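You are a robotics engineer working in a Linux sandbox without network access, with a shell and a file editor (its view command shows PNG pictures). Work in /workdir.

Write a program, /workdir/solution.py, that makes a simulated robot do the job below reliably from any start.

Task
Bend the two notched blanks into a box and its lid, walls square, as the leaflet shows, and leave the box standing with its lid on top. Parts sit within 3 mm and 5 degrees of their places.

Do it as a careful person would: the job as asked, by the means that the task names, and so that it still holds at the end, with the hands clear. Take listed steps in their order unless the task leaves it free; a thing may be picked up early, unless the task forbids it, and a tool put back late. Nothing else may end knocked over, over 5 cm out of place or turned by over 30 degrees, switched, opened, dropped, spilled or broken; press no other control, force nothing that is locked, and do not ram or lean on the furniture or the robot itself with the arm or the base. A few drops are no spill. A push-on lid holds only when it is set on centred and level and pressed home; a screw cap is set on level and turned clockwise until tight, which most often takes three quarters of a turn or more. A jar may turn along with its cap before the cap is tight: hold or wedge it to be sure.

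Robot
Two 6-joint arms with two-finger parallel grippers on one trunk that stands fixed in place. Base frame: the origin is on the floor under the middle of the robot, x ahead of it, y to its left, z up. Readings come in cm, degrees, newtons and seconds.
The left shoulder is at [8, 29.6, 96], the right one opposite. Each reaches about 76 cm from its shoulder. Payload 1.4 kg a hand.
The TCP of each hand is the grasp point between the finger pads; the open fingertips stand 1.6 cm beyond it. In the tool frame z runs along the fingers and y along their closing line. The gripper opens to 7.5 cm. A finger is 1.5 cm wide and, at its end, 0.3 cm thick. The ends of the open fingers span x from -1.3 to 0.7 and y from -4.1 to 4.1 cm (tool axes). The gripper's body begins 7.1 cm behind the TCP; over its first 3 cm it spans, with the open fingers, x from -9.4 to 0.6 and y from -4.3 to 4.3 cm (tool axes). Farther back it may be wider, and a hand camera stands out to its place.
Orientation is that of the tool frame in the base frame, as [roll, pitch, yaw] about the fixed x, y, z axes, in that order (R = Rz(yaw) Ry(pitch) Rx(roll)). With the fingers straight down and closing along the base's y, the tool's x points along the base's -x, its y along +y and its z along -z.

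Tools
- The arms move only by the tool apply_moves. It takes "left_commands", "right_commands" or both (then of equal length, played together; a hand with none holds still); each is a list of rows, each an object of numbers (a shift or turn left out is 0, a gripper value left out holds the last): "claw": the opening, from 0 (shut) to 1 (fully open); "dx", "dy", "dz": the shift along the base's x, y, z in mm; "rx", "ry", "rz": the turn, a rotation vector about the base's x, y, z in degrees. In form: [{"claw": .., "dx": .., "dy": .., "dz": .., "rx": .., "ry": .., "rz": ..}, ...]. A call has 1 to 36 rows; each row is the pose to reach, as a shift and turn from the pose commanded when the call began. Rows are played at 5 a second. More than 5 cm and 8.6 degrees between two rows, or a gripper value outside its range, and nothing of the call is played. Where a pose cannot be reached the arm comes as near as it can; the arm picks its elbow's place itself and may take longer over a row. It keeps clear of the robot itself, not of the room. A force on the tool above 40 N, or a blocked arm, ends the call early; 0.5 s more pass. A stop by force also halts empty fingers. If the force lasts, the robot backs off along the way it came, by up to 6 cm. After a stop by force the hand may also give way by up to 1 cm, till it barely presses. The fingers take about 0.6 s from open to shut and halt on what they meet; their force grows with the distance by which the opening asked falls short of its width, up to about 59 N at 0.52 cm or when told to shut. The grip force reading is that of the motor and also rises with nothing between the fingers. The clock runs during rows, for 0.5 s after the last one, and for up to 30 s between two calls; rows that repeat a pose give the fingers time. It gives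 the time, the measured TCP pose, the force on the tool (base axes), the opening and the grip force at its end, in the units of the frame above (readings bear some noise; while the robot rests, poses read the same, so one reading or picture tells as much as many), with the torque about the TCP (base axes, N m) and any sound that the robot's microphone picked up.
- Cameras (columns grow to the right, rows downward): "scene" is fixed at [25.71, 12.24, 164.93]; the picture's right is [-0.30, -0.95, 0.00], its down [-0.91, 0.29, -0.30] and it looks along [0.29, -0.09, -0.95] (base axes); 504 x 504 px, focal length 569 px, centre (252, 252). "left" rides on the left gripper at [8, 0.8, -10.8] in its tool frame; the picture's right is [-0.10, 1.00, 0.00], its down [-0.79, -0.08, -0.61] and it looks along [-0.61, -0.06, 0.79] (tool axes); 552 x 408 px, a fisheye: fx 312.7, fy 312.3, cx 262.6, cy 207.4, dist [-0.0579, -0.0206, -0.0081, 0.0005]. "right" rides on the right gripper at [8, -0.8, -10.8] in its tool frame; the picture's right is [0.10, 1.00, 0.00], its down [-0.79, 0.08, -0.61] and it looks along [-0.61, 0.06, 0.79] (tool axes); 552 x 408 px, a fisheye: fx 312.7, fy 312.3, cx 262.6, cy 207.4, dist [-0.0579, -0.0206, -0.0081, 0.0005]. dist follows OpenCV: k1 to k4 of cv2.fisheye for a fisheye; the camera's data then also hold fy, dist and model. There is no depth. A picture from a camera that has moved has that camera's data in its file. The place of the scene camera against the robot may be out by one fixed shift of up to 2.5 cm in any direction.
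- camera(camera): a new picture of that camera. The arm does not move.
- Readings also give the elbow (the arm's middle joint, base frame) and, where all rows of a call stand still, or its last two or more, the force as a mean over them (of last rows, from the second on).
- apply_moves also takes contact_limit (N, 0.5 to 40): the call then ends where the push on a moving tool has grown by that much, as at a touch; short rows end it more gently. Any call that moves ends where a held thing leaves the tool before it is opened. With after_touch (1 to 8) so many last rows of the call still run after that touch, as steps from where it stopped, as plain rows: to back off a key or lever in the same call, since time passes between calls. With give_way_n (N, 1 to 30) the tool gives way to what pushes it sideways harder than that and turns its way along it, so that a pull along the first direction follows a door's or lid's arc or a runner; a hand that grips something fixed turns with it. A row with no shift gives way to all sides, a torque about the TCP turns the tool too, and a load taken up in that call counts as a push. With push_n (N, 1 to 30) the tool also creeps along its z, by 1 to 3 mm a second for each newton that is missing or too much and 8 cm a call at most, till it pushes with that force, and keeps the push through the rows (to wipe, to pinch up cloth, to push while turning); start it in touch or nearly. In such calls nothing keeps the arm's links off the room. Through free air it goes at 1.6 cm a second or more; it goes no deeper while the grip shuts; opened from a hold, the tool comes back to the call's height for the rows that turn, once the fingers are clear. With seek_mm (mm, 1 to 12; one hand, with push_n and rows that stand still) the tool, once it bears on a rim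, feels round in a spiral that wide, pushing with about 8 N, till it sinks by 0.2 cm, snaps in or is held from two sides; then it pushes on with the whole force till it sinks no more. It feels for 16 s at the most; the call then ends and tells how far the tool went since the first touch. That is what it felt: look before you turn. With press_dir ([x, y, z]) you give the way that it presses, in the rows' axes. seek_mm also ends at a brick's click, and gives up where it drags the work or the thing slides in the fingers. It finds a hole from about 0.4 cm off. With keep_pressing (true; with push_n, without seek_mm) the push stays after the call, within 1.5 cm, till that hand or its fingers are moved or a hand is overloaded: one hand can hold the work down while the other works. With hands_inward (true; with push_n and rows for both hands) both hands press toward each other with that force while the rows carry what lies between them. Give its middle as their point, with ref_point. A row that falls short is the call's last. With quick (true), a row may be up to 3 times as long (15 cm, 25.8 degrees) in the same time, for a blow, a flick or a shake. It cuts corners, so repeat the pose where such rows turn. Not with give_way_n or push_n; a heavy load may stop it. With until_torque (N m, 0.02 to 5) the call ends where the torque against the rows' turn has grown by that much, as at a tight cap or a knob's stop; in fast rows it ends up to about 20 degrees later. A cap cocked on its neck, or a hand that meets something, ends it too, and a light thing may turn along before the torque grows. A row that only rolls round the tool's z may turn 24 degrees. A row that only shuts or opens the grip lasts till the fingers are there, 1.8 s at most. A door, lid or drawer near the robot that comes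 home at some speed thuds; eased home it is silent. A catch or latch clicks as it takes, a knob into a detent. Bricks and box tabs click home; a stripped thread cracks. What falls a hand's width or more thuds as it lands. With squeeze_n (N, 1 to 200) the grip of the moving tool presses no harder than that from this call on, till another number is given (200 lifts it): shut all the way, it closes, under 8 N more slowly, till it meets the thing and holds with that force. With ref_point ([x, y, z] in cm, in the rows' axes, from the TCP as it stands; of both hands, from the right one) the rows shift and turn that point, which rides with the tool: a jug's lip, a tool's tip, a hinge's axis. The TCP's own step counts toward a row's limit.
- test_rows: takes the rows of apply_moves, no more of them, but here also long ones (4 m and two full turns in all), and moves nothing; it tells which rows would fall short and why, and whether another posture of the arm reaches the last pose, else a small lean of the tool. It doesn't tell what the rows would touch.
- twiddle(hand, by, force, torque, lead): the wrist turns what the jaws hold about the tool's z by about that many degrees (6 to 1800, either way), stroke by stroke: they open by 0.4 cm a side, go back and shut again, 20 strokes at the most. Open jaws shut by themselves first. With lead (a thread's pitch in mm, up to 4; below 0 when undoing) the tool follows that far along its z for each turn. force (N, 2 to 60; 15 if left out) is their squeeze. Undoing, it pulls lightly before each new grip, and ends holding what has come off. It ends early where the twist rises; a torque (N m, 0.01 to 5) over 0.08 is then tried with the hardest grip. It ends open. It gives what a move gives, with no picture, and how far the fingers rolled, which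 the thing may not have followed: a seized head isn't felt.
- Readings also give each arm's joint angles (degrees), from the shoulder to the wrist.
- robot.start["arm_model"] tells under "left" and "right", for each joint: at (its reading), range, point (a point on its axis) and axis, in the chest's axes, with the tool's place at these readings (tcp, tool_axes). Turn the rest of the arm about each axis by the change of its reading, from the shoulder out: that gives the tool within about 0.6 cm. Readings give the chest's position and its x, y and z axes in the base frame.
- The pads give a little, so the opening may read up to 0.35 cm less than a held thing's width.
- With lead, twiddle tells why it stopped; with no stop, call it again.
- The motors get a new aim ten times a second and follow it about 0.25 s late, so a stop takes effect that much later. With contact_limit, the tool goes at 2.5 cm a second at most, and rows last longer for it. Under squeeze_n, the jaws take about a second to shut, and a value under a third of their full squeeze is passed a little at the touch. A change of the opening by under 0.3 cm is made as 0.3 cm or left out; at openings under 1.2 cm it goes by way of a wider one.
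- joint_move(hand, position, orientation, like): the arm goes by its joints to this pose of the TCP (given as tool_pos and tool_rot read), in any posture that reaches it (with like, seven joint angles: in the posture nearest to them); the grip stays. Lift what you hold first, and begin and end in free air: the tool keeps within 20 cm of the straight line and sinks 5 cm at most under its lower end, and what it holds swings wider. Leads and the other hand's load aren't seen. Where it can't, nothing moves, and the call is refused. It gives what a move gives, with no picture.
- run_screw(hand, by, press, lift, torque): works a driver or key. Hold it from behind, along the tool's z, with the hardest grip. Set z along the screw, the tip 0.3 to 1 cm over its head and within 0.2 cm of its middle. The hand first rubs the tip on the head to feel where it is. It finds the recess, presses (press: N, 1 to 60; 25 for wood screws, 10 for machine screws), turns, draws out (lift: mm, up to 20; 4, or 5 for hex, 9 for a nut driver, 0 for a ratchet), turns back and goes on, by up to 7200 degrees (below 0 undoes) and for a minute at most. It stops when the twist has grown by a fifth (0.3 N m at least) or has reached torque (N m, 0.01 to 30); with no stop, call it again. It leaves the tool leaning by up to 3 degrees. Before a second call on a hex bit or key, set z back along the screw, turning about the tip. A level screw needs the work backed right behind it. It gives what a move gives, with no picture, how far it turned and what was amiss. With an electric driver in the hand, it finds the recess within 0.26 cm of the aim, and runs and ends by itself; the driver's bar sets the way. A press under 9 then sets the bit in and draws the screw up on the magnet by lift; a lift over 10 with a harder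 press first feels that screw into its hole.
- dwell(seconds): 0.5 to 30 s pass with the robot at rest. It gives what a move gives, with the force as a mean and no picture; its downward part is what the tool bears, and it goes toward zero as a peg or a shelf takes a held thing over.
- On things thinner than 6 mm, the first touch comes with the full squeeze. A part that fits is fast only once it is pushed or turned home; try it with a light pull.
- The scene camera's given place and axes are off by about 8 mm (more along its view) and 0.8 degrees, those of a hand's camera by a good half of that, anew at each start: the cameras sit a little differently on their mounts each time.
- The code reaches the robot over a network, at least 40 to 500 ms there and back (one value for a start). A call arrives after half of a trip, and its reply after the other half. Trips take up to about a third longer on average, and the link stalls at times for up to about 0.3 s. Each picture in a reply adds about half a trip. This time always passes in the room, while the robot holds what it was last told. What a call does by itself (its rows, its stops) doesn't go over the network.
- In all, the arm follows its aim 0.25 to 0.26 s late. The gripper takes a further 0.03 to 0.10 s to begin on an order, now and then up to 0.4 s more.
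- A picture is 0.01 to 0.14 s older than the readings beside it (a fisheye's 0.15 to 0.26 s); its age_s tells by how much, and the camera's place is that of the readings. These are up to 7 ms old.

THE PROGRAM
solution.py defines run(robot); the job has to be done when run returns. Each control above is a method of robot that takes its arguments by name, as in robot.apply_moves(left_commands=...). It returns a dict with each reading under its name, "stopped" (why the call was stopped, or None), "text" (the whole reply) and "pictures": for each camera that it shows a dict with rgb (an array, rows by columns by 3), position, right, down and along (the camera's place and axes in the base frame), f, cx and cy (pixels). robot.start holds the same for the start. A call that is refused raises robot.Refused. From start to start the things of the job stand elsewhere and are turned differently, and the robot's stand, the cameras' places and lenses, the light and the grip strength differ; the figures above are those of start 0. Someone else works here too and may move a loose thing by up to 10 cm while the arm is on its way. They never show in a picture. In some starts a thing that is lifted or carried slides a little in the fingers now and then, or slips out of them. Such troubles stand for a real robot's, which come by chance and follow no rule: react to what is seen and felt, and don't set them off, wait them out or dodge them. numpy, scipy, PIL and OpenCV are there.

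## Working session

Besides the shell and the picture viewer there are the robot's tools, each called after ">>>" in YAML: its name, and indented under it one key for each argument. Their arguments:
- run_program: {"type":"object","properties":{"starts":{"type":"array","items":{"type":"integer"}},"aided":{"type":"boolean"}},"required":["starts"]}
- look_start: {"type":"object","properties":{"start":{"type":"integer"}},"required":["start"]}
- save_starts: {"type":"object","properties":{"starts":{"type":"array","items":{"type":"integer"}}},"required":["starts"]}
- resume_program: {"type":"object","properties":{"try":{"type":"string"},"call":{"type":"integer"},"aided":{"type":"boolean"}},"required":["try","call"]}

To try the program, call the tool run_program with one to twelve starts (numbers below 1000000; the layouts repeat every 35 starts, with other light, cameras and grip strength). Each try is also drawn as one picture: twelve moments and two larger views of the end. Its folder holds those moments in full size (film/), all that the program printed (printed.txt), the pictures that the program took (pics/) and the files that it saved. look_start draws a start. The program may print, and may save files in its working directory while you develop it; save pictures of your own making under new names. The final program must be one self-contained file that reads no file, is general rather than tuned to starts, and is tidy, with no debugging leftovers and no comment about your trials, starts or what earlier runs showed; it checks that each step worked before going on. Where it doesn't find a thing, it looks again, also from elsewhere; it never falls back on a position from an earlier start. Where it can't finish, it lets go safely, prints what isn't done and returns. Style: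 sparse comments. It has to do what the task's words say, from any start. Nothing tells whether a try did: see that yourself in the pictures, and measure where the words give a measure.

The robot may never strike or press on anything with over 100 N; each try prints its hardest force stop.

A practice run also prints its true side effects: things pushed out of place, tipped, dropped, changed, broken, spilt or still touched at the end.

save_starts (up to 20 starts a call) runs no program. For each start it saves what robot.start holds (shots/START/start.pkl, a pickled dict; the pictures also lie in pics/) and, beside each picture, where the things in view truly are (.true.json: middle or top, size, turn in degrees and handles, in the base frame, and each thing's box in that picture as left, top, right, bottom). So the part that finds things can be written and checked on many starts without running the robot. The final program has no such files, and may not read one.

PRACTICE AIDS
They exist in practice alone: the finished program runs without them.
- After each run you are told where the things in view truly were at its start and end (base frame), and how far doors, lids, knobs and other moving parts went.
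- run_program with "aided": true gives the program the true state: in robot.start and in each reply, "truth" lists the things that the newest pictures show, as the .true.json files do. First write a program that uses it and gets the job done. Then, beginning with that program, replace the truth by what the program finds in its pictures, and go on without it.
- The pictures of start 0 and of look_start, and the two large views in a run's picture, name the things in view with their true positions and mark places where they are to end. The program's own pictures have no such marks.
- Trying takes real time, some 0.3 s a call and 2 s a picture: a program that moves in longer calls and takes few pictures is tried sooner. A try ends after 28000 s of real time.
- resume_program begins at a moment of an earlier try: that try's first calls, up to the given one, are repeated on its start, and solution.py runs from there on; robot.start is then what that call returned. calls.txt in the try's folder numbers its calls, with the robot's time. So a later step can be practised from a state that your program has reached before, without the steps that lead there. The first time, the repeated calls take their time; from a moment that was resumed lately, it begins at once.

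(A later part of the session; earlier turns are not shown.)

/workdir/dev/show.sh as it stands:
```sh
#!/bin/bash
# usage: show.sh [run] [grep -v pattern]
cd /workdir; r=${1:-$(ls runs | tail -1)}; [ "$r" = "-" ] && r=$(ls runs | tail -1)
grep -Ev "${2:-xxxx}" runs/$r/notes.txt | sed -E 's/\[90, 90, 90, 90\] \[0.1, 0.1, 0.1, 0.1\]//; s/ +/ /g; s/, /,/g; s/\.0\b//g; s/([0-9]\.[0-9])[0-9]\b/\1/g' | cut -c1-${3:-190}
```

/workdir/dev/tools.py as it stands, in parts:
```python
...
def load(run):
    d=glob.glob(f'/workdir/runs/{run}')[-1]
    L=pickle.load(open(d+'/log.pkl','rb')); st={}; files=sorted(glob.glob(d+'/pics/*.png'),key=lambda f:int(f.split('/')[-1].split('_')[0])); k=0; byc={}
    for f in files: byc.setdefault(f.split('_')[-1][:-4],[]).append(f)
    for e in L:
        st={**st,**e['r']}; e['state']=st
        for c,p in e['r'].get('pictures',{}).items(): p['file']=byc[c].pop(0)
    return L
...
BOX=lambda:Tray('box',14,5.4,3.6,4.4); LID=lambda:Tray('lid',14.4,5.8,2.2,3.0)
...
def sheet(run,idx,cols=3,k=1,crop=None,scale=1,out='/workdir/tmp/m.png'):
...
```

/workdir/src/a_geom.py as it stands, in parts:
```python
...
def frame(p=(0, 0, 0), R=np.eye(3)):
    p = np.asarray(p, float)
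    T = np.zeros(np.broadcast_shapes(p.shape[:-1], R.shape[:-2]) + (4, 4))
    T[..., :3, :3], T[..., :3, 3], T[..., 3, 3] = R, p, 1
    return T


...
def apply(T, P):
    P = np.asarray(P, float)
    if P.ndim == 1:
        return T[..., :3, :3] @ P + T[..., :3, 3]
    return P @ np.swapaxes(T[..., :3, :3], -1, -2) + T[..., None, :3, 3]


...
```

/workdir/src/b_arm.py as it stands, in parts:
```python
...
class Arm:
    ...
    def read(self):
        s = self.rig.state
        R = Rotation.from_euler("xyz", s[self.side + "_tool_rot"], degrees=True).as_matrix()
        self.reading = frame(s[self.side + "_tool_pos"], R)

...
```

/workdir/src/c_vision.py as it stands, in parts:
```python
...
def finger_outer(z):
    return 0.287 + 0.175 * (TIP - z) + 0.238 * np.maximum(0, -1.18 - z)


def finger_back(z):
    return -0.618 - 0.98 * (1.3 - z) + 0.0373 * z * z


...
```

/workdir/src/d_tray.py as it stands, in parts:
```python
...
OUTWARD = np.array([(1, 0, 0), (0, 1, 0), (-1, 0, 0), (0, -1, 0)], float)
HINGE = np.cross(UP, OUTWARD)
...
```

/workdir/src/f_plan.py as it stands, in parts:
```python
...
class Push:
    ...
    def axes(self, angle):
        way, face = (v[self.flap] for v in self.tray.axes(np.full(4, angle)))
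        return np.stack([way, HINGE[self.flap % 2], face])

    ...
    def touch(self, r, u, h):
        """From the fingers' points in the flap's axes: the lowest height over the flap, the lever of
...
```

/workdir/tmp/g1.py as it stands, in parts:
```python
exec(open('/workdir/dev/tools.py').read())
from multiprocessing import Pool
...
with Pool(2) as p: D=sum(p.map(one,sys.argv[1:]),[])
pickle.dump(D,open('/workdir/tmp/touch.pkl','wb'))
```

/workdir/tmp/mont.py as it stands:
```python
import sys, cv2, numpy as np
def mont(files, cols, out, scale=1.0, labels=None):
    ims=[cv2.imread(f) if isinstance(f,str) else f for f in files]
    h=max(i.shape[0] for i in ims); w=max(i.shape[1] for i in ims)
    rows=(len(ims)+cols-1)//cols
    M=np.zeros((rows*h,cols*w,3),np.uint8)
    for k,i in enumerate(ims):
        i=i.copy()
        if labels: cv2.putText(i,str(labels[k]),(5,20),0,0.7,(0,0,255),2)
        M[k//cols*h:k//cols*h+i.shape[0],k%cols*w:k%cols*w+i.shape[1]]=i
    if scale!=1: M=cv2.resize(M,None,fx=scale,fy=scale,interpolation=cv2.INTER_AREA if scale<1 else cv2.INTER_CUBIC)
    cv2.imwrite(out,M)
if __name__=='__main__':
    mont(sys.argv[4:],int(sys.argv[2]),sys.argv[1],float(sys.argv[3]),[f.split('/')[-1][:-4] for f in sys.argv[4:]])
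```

```bash
cd /workdir; cat > tmp/g2.py <<'E'
exec(open('/workdir/dev/tools.py').read())
from scipy.optimize import least_squares
D=pickle.load(open('tmp/touch.pkl','rb')); S=[]
for d in D:
    a=d['true'] if d['true'] is not None else d['vis']
    if d['felt']<3.5 or a<3 or (d['true'] is None and d['doubt']>3) or (d['run']=='018_start14' and d['name']=='box' and d['flap']%2==0 and a>89): continue
    t=BOX() if d['name']=='box' else LID(); way,face=(v[d['flap']] for v in t.axes(np.full(4,a)))
    A=np.stack([way,HINGE[d['flap']],face]); X=frame(-t.reach[d['flap']]*OUTWARD[d['flap']])@d['X']
    S.append((frame(R=A)@X,t.wall,t.span[d['flap']],(d['run'],d['name'],d['flap']),a))
from collections import Counter
C=Counter(s[3] for s in S)
def edges(p):
    z=np.arange(0,5,.1); tip,x0,k,a,b,f,fx=p
    P=[np.c_[fx+0*z,s*(finger_outer(tip-z)+f),tip-z] for s in(-1,1)]+[np.c_[np.minimum(x0-k*z,finger_back(tip-z)),s*(a+b*z),tip-z] for s in(-1,1)]
    return np.vstack(P)
def res(p):
    P=edges(p); o=[]
    for X,w,sp,key,a in S:
        r,u,h=apply(X,P).T; h=h+5*(np.maximum(r-w,0)+np.maximum(-r,0)+np.maximum(abs(u)-sp,0)); o.append(h.min()-.035)
    return np.array(o)
W=np.array([min(1,(8/C[s[3]])**.5) for s in S])
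p0=np.array([1.55,-.37,.9,.15,0,-.08,.62])
r=least_squares(lambda p:np.r_[res(p)*W,(p-p0)*.05],p0+[0,-.3,0,.1,.1,0,0],loss='soft_l1',f_scale=.1); print(r.x)
a,b=res(p0),res(r.x)
for k in C:
    m=np.array([s[3]==k for s in S]); print(k,m.sum(),'%.2f+-%.2f -> %.2f+-%.2f'%(a[m].mean(),a[m].std(),b[m].mean(),b[m].std()))
E
python3 tmp/g2.py
```

```text
[ 1.56 -1.15  0.67  0.3   0.16 -0.17  0.7 ]
('027_start8', 'box', 1) 6 0.09+-0.05 -> 0.09+-0.05
('027_start8', 'box', 3) 6 0.06+-0.04 -> 0.03+-0.04
('027_start8', 'box', 0) 117 0.47+-0.05 -> -0.01+-0.05
('027_start8', 'box', 2) 108 -0.09+-0.16 -> -0.06+-0.17
('027_start8', 'lid', 3) 9 -0.10+-0.11 -> -0.11+-0.10
('027_start8', 'lid', 1) 8 0.08+-0.03 -> 0.07+-0.03
('027_start8', 'lid', 2) 18 -0.01+-0.03 -> -0.01+-0.04
('027_start8', 'lid', 0) 16 -0.02+-0.04 -> -0.02+-0.01
('027_start18', 'box', 1) 6 0.03+-0.03 -> 0.03+-0.04
('027_start18', 'box', 3) 6 0.00+-0.09 -> -0.04+-0.10
('027_start18', 'box', 2) 17 0.41+-0.03 -> 0.04+-0.06
('027_start18', 'box', 0) 14 0.04+-0.07 -> -0.01+-0.08
('027_start18', 'lid', 1) 9 -0.03+-0.05 -> -0.04+-0.05
('027_start18', 'lid', 3) 8 -0.16+-0.14 -> -0.17+-0.14
('027_start18', 'lid', 2) 11 0.06+-0.23 -> 0.17+-0.24
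('027_start18', 'lid', 0) 11 -0.07+-0.05 -> -0.06+-0.04
('018_start14', 'box', 1) 6 -0.02+-0.03 -> -0.02+-0.03
('018_start14', 'box', 3) 6 0.01+-0.06 -> -0.00+-0.06
('018_start14', 'box', 2) 7 0.06+-0.06 -> 0.07+-0.05
('018_start14', 'box', 0) 6 0.07+-0.03 -> 0.03+-0.04
('018_start14', 'lid', 1) 7 0.09+-0.05 -> 0.07+-0.04
('018_start14', 'lid', 3) 7 -0.23+-0.13 -> -0.24+-0.13
('018_start14', 'lid', 2) 9 -0.03+-0.03 -> -0.02+-0.02
('018_start14', 'lid', 0) 8 0.08+-0.03 -> 0.05+-0.02
('027_start1', 'box', 1) 5 -0.05+-0.41 -> -0.05+-0.41
('027_start1', 'box', 3) 6 0.02+-0.05 -> 0.01+-0.05
```

```bash
cd /workdir; dev/show.sh 027_start8 xxxx 170 | awk -F'[][]' '($2>=738 && $2<=744) || ($2>=751 && $2<=770)' | grep see | cut -c1-135; python3 - <<'E'
exec(open('/workdir/dev/tools.py').read())
L=load('027_start8'); a=[i for i in range(738,790) if L[i]['name']=='camera' and not 745<i<751]; print(a)
sheet(L,a[:9],3,k=1)
E
```

```text
[739] see l box 81 125 chi 1 [0.3,-0.4,-1,-0.1,-0.1,0.1] [85,90,89,90]
[742] see l box 76 119 chi 0 [-0.5,-0.6,0.4,0,-0.1,0] [85,90,89,90]
[744] see r box 48 42 chi 7 [0.2,1.1,-0.2,0.2,0.2,-0.4] [85,90,89,90]
[753] see l box 86 134 chi 2 [0.1,1.8,0.3,-0.1,0,-0.1] [85,90,89,90]
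[755] see r box 60 54 chi 11 [-0.2,-0.1,-0.1,0.3,0.4,-0.2] [85,90,89,90]
[757] see r box 85 80 chi 4 [0.2,0.3,-0.2,-0.1,0.2,0.1] [85,90,89,90]
[768] see r box 100 77 chi 1 [1,0.1,-1.2,-0.2,0.2,0.4] [85,90,89,90]
[739, 742, 744, 753, 755, 757, 768, 771, 786, 788]
```

View /workdir/tmp/m.png

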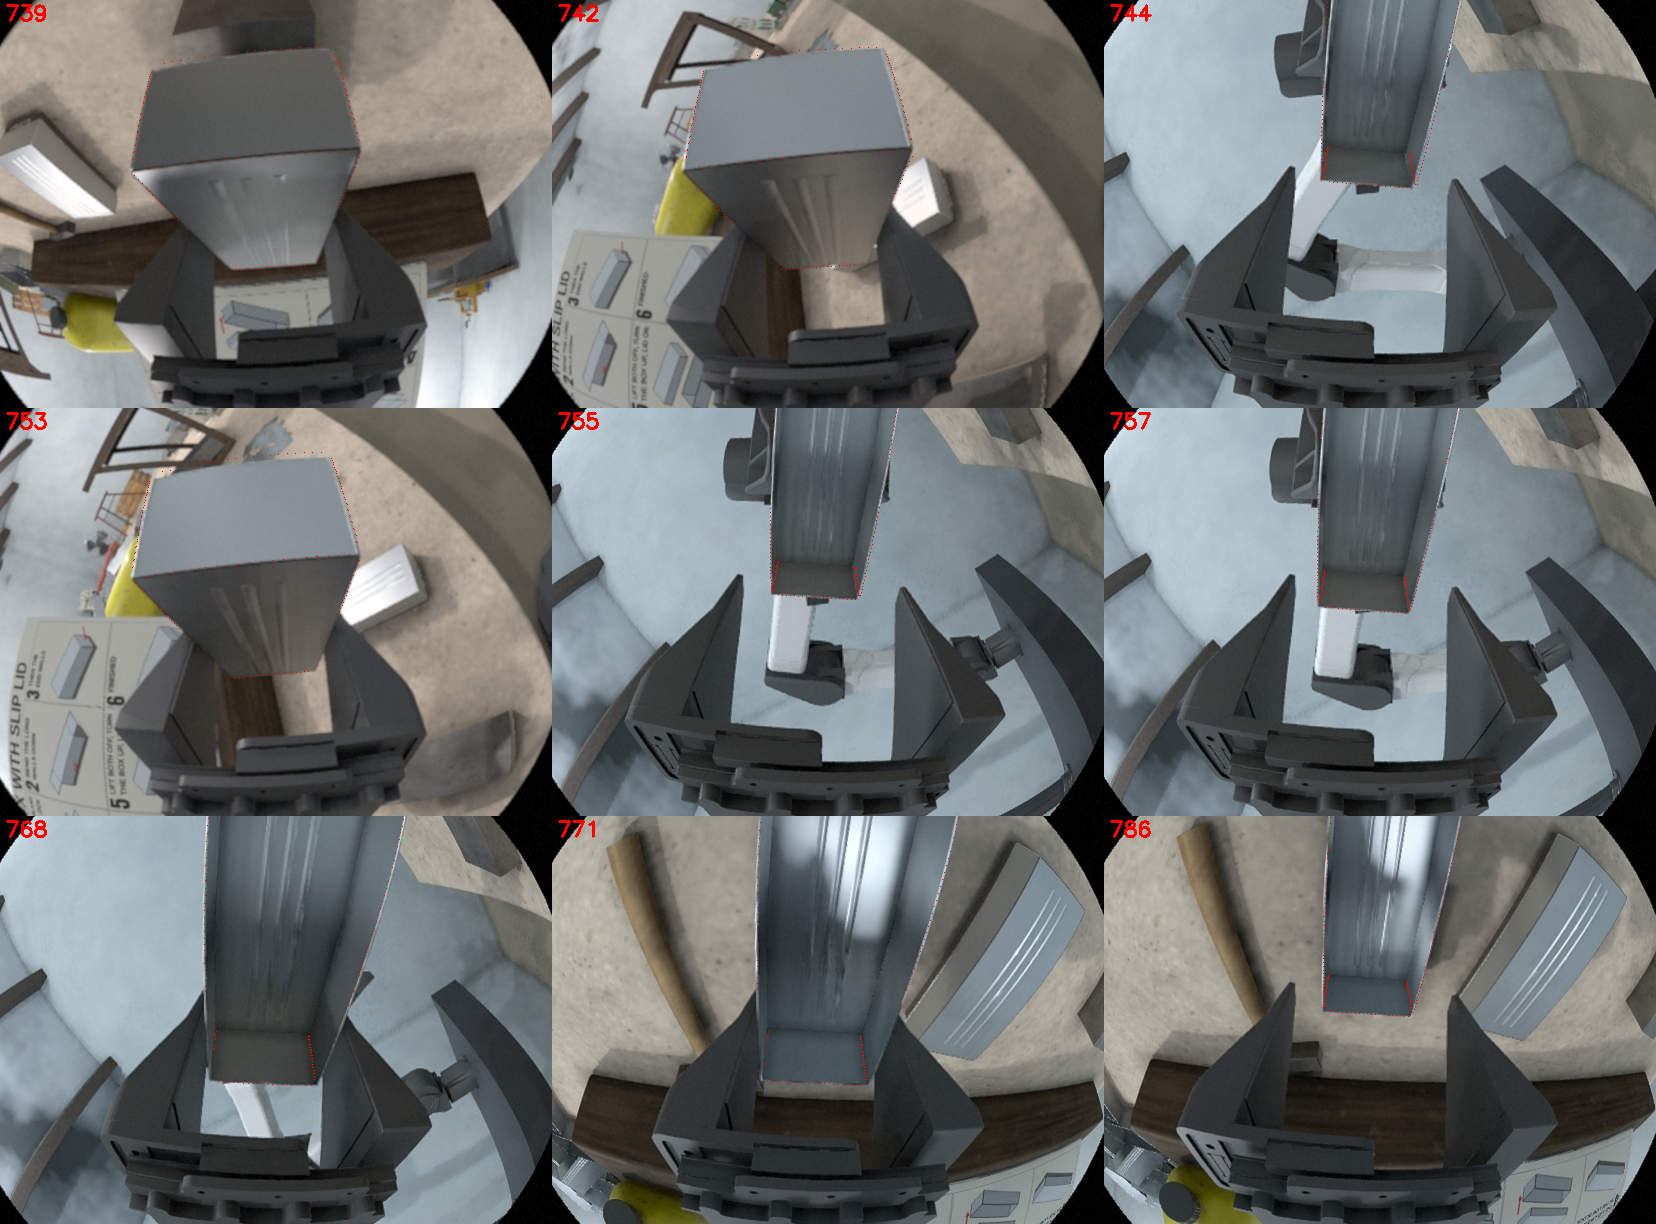

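```bash
cd /workdir; wc -l src/*.py; cat src/a_geom.py src/b_arm.py
```

```text
   92 src/a_geom.py
  186 src/b_arm.py
  135 src/c_vision.py
  241 src/d_tray.py
  284 src/e_world.py
  242 src/f_plan.py
  520 src/g_job.py
 1700 total
"""Folds two tin blanks over their blocks, turns the box up and puts the lid on it."""
import re
from collections import namedtuple
from contextlib import suppress

import cv2
import numpy as np
from scipy.ndimage import map_coordinates
from scipy.spatial.distance import cdist
from scipy.spatial.transform import Rotation

# Lengths are in cm, angles in degrees, poses are 4 x 4 matrices. Most helpers also take stacks of them.


class Trouble(Exception):
    """A step went wrong."""


def vec(*v):
    return np.array(v, float)


def norm(v):
    return np.linalg.norm(v, axis=-1)


def unit(v):
    return v / (norm(v)[..., None] + 1e-12)


def rot(v):
    v = np.radians(np.asarray(v, float))
    K, t = np.cross(np.eye(3), unit(v)[..., None, :]), norm(v)[..., None, None]
    return np.eye(3) + np.sin(t) * K + (1 - np.cos(t)) * K @ K


def frame(p=(0, 0, 0), R=np.eye(3)):
    p = np.asarray(p, float)
    T = np.zeros(np.broadcast_shapes(p.shape[:-1], R.shape[:-2]) + (4, 4))
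    T[..., :3, :3], T[..., :3, 3], T[..., 3, 3] = R, p, 1
    return T


def shift(x=0.0, y=0.0, z=0.0):
    return frame(np.stack(np.broadcast_arrays(x, y, z), -1))


def turn(x=0.0, y=0.0, z=0.0):
    return frame(R=rot(np.stack(np.broadcast_arrays(x, y, z), -1)))


inv = np.linalg.inv


def apply(T, P):
    P = np.asarray(P, float)
    if P.ndim == 1:
        return T[..., :3, :3] @ P + T[..., :3, 3]
    return P @ np.swapaxes(T[..., :3, :3], -1, -2) + T[..., None, :3, 3]


def nudge(T, x):
    """T turned by x[:3] about its own origin and shifted by x[3:6], in the outer axes."""
    return frame(T[..., :3, 3] + x[..., 3:6], rot(x[..., :3]) @ T[..., :3, :3])


def between(A, B):
    return np.r_[Rotation.from_matrix(B[:3, :3] @ A[:3, :3].T).as_rotvec(degrees=True), B[:3, 3] - A[:3, 3]]


def line(A, B, step=1.0):
    d = between(A, B)
    n = int(max(norm(d[3:]), norm(d[:3]) / 4) / step) + 1
    return nudge(A, d * np.arange(1, n + 1)[:, None] / n)


def heading(T):
    return np.degrees(np.arctan2(T[1, 0], T[0, 0]))


def slant(T):
    return np.degrees(np.arccos(min(abs(T[2, 2]), 1)))


def lack(value, wanted):
    """0 where the value is as large as wanted, 1 where it is 0, and steeply more below."""
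    return np.maximum(1 - value / wanted, 0) ** 2 + 30 * np.maximum(-value / wanted, 0)


UP = vec(0, 0, 1)
DOWN = turn(y=180)
BOTH_WAYS = turn(z=vec(0, 180))


# ---------------------------------------------------------------- arms

STIFFNESS = vec(320, 320, 300, 13, 14, 10.4)  # of the motors, N m / rad
FLEX = 0.16  # what the links yield unread, as a share of what the motors yield
TIP_MIDDLE = vec(0.1, 0, 1.55)
ROW_KEYS = ("rx", "ry", "rz", "dx", "dy", "dz")


class Arm:
    """One arm. `aim` is the commanded pose; `offsets` and `local` take readings to true poses."""

    def __init__(self, rig, side):
        self.rig, self.side = rig, side
        self.sign = 1 if side == "left" else -1
        model = rig.robot.start["arm_model"][side]
        used = norm(np.array(model["axis"])) > 0.5
        chest = frame(rig.state["chest position"], np.array(rig.state["chest axes"], float).T)
        self.zero = np.array(model["at"], float)[used]
        self.limits = np.array(model["range"], float)[used]
        self.points = apply(chest, np.array(model["point"])[used])
        self.axes = unit(np.array(model["axis"], float)[used] @ chest[:3, :3].T)
        self.read()
        self.first = self.aim = self.seen_at = self.reading
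        straight = np.r_[self.zero[:4], 90, self.zero[5]]  # `solve` starts from a wrist in the arm's plane
        (self.first, self.points, self.axes), self.zero = self.chain(straight), straight
        self.offsets, self.local = np.zeros(6), np.zeros(6)
        self.mount = self.given_mount = None
        self.adrift = False

    def read(self):
        s = self.rig.state
        R = Rotation.from_euler("xyz", s[self.side + "_tool_rot"], degrees=True).as_matrix()
        self.reading = frame(s[self.side + "_tool_pos"], R)

    @property
    def gap(self):
        return float(self.rig.state[self.side + "_finger_gap"])

    @property
    def force(self):
        s = self.rig.state
        return np.array(s.get(self.side + "_mean force", s[self.side + "_force"]), float)

    @property
    def lead(self):
        return self.solve(self.aim)[0] - self.solve(self.reading)[0]

    @property
    def joints(self):
        return self.solve(self.reading)[0] + self.offsets - FLEX * self.lead

    @property
    def pose(self):
        return nudge(self.chain(self.joints)[0], self.local)

    def chain(self, q):
        """The tool's pose and each joint's point and axis at these angles."""
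        T, points, axes = frame(np.zeros(q.shape[:-1] + (3,))), [], []
        for i, (p, a) in enumerate(zip(self.points, self.axes)):
            points.append(apply(T, p))
            axes.append(T[..., :3, :3] @ a)
            R = rot(a * (q[..., i, None] - self.zero[i]))
            T = T @ frame(p - R @ p, R)
        return T @ self.first, np.stack(points, -2), np.stack(axes, -2)

    def solve(self, T):
        """Joint angles for a pose, and their least distance from a limit (negative: out of reach)."""
        P, A = self.points, self.axes
        ahead, M = np.cross(A[1], UP), T @ inv(self.first)
        wrist = P[5] + A[5] * ((P[4] - P[5]) @ A[5])
        w = apply(M, wrist) - P[0]
        swing = np.angle((w @ ahead + 1j * (w @ A[1])) / ((wrist - P[0]) @ ahead + 1j * ((wrist - P[0]) @ A[1])))
        back = rot(UP * -np.degrees(swing)[..., None])
        R, w = back @ M[..., :3, :3], (back @ w[..., None])[..., 0]

        def flat(v):
            return v @ ahead + 1j * (v @ UP)

        pitch = -np.angle(flat(R @ A[5]) / flat(A[5]))
        yaw = (np.arcsin(np.clip(R @ A[5] @ A[1], -1, 1)) - np.arcsin(A[5] @ A[1])) * np.sign(np.cross(A[4], A[5]) @ A[1])
        rest = rot(A[4] * -np.degrees(yaw)[..., None]) @ rot(A[1] * -np.degrees(pitch)[..., None]) @ R @ A[4]
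        roll = np.arctan2(rest @ np.cross(A[5], A[4]), rest @ A[4])
        upper, fore = flat(P[2] - P[1]), flat(P[3] - P[2])
        span = flat(w) - flat(wrist - P[3]) * np.exp(-1j * pitch) - flat(P[1] - P[0])
        cosine = (abs(span) ** 2 - abs(upper) ** 2 - abs(fore) ** 2) / (2 * abs(upper) * abs(fore))
        bend = np.arccos(np.clip(cosine, -1, 1))
        elbow = bend + np.angle(fore / upper)
        lift = -np.angle(span / (upper + fore * np.exp(-1j * elbow)))
        q = self.zero + np.degrees(np.stack([swing * A[0, 2], lift, elbow, pitch - lift - elbow, yaw, roll], -1))
        q = (q + 180) % 360 - 180
        room = np.minimum(q - self.limits[:, 0], self.limits[:, 1] - q).min(-1)
        return q, np.minimum(room, np.where(cosine < 1, np.degrees(bend) - 20, -20 * cosine))

    def levers(self, q):
        """Each joint's torque per newton at the fingertips."""
        T, points, axes = self.chain(q)
        return np.cross(axes, apply(T, TIP_MIDDLE)[..., None, :] - points) / 100

    def yielding(self, q, force):
        """How far each joint's aim has to lead for the fingertips to push with this force."""
        return np.degrees((self.levers(q) * force[..., None, :]).sum(-1) / STIFFNESS) * (1 + FLEX)

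    def stiffness(self, q):
        """The fingertips' stiffness matrix in N / cm."""
        levers = self.levers(q)
        return inv(100 * (1 + FLEX) * (np.swapaxes(levers, -1, -2) / STIFFNESS) @ levers + 1e-6 * np.eye(3))

    def aims(self, T, force=None):
        """The poses to command for these true poses."""
        q = self.solve(nudge(T, -self.local))[0]
        return self.chain(q - self.offsets + (0 if force is None else self.yielding(q, force)))[0]

    def reachable(self, T):
        q, room = self.solve(T)
        return T if room > 2 else self.chain(np.clip(q, self.limits[:, 0] + 2, self.limits[:, 1] - 2))[0]

    def slide(self, T, step=1.0):
        """A straight move through free air."""
        return self.rig.move({self: self.aims(line(self.pose, T, step))})

    def anchor(self):
        """After a stop the commanded pose is only roughly known; a joint move sets it anew."""
        angles = Rotation.from_matrix(self.aim[:3, :3]).as_euler("xyz", degrees=True)
        try:
            self.rig.note_reply(self.rig.robot.joint_move(hand=self.side, position=self.aim[:3, 3].tolist(), orientation=angles.tolist(),
                                                          like=list(self.rig.state[self.side + "_joint angles"])))
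            self.adrift = False
        except self.rig.robot.Refused:
            self.aim = self.reading

    def settle(self, T, within=0.07, tries=3):
        """Moves on until the tool is there, as friction leaves it short of its aim."""
        for _ in range(tries):
            e = between(self.pose, T)
            if np.abs(e[3:]).max() < within and np.abs(e[:3]).max() < 8 * within:
                break
            self.rig.move({self: [nudge(self.aim, 0.8 * e)]})

    def jaws(self, gap, force=200):
        return self.rig.move({self: [self.aim]}, rows=4, gap=gap, squeeze_n=force)


class Rig:
    def __init__(self, robot):
        self.robot = robot
        self.state = dict(robot.start)
        self.left, self.right = self.arms = Arm(self, "left"), Arm(self, "right")

    def other(self, arm):
        return self.right if arm is self.left else self.left

    def note_reply(self, reply):
        self.state = {**{key: value for key, value in self.state.items() if "mean" not in key}, **reply}
        for arm in self.arms:
            arm.read()

    def move(self, paths, step=4.5, rows=1, gap=None, **options):
        """Plays the paths (arm: aims) together; tells whether they ran to their ends."""
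        plans = {}
        for arm, path in paths.items():
            plan = plans[arm] = [arm.aim]
            for T in path:
                d = between(plan[-1], arm.reachable(T))
                n = max(int(max(norm(d[:3]) / 8, norm(d[3:]) / step)) + 1, rows)
                plan += list(nudge(plan[-1], d * np.arange(1, n + 1)[:, None] / n))
        count = max(map(len, plans.values())) + 1
        for first in range(0, count, 36):
            played = {arm: [plan[min(i, len(plan) - 1)] for i in range(first, min(first + 36, count) + 1)] for arm, plan in plans.items()}
            claw = {} if gap is None else {"claw": gap / 7.5}
            commands = {arm.side + "_commands": [dict(zip(ROW_KEYS, (between(arm.aim, T) * (1, 1, 1, 10, 10, 10)).tolist()), **claw)
                                                 for T in poses[1:]] for arm, poses in played.items()}
            reply = self.robot.apply_moves(**commands, **options)
            self.note_reply(reply)
            short = {key.split()[0]: re.search(r"row (\d+)", str(text)) for key, text in reply.items() if "hand out of reach" in key}
            row = min([int(match[1]) for match in short.values() if match], default=min(count - first, 36))
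            for arm, poses in played.items():
                arm.aim, arm.adrift = poses[row], arm.adrift or bool(reply["stopped"] or short)
                if reply["stopped"]:
                    arm.aim = arm.reading
                elif arm.side in short:
                    arm.aim = min(line(poses[row], poses[row - 1], 0.1), key=lambda T: norm(between(T, arm.reading)))
            if reply["stopped"] or short:
                return False
        return True
```

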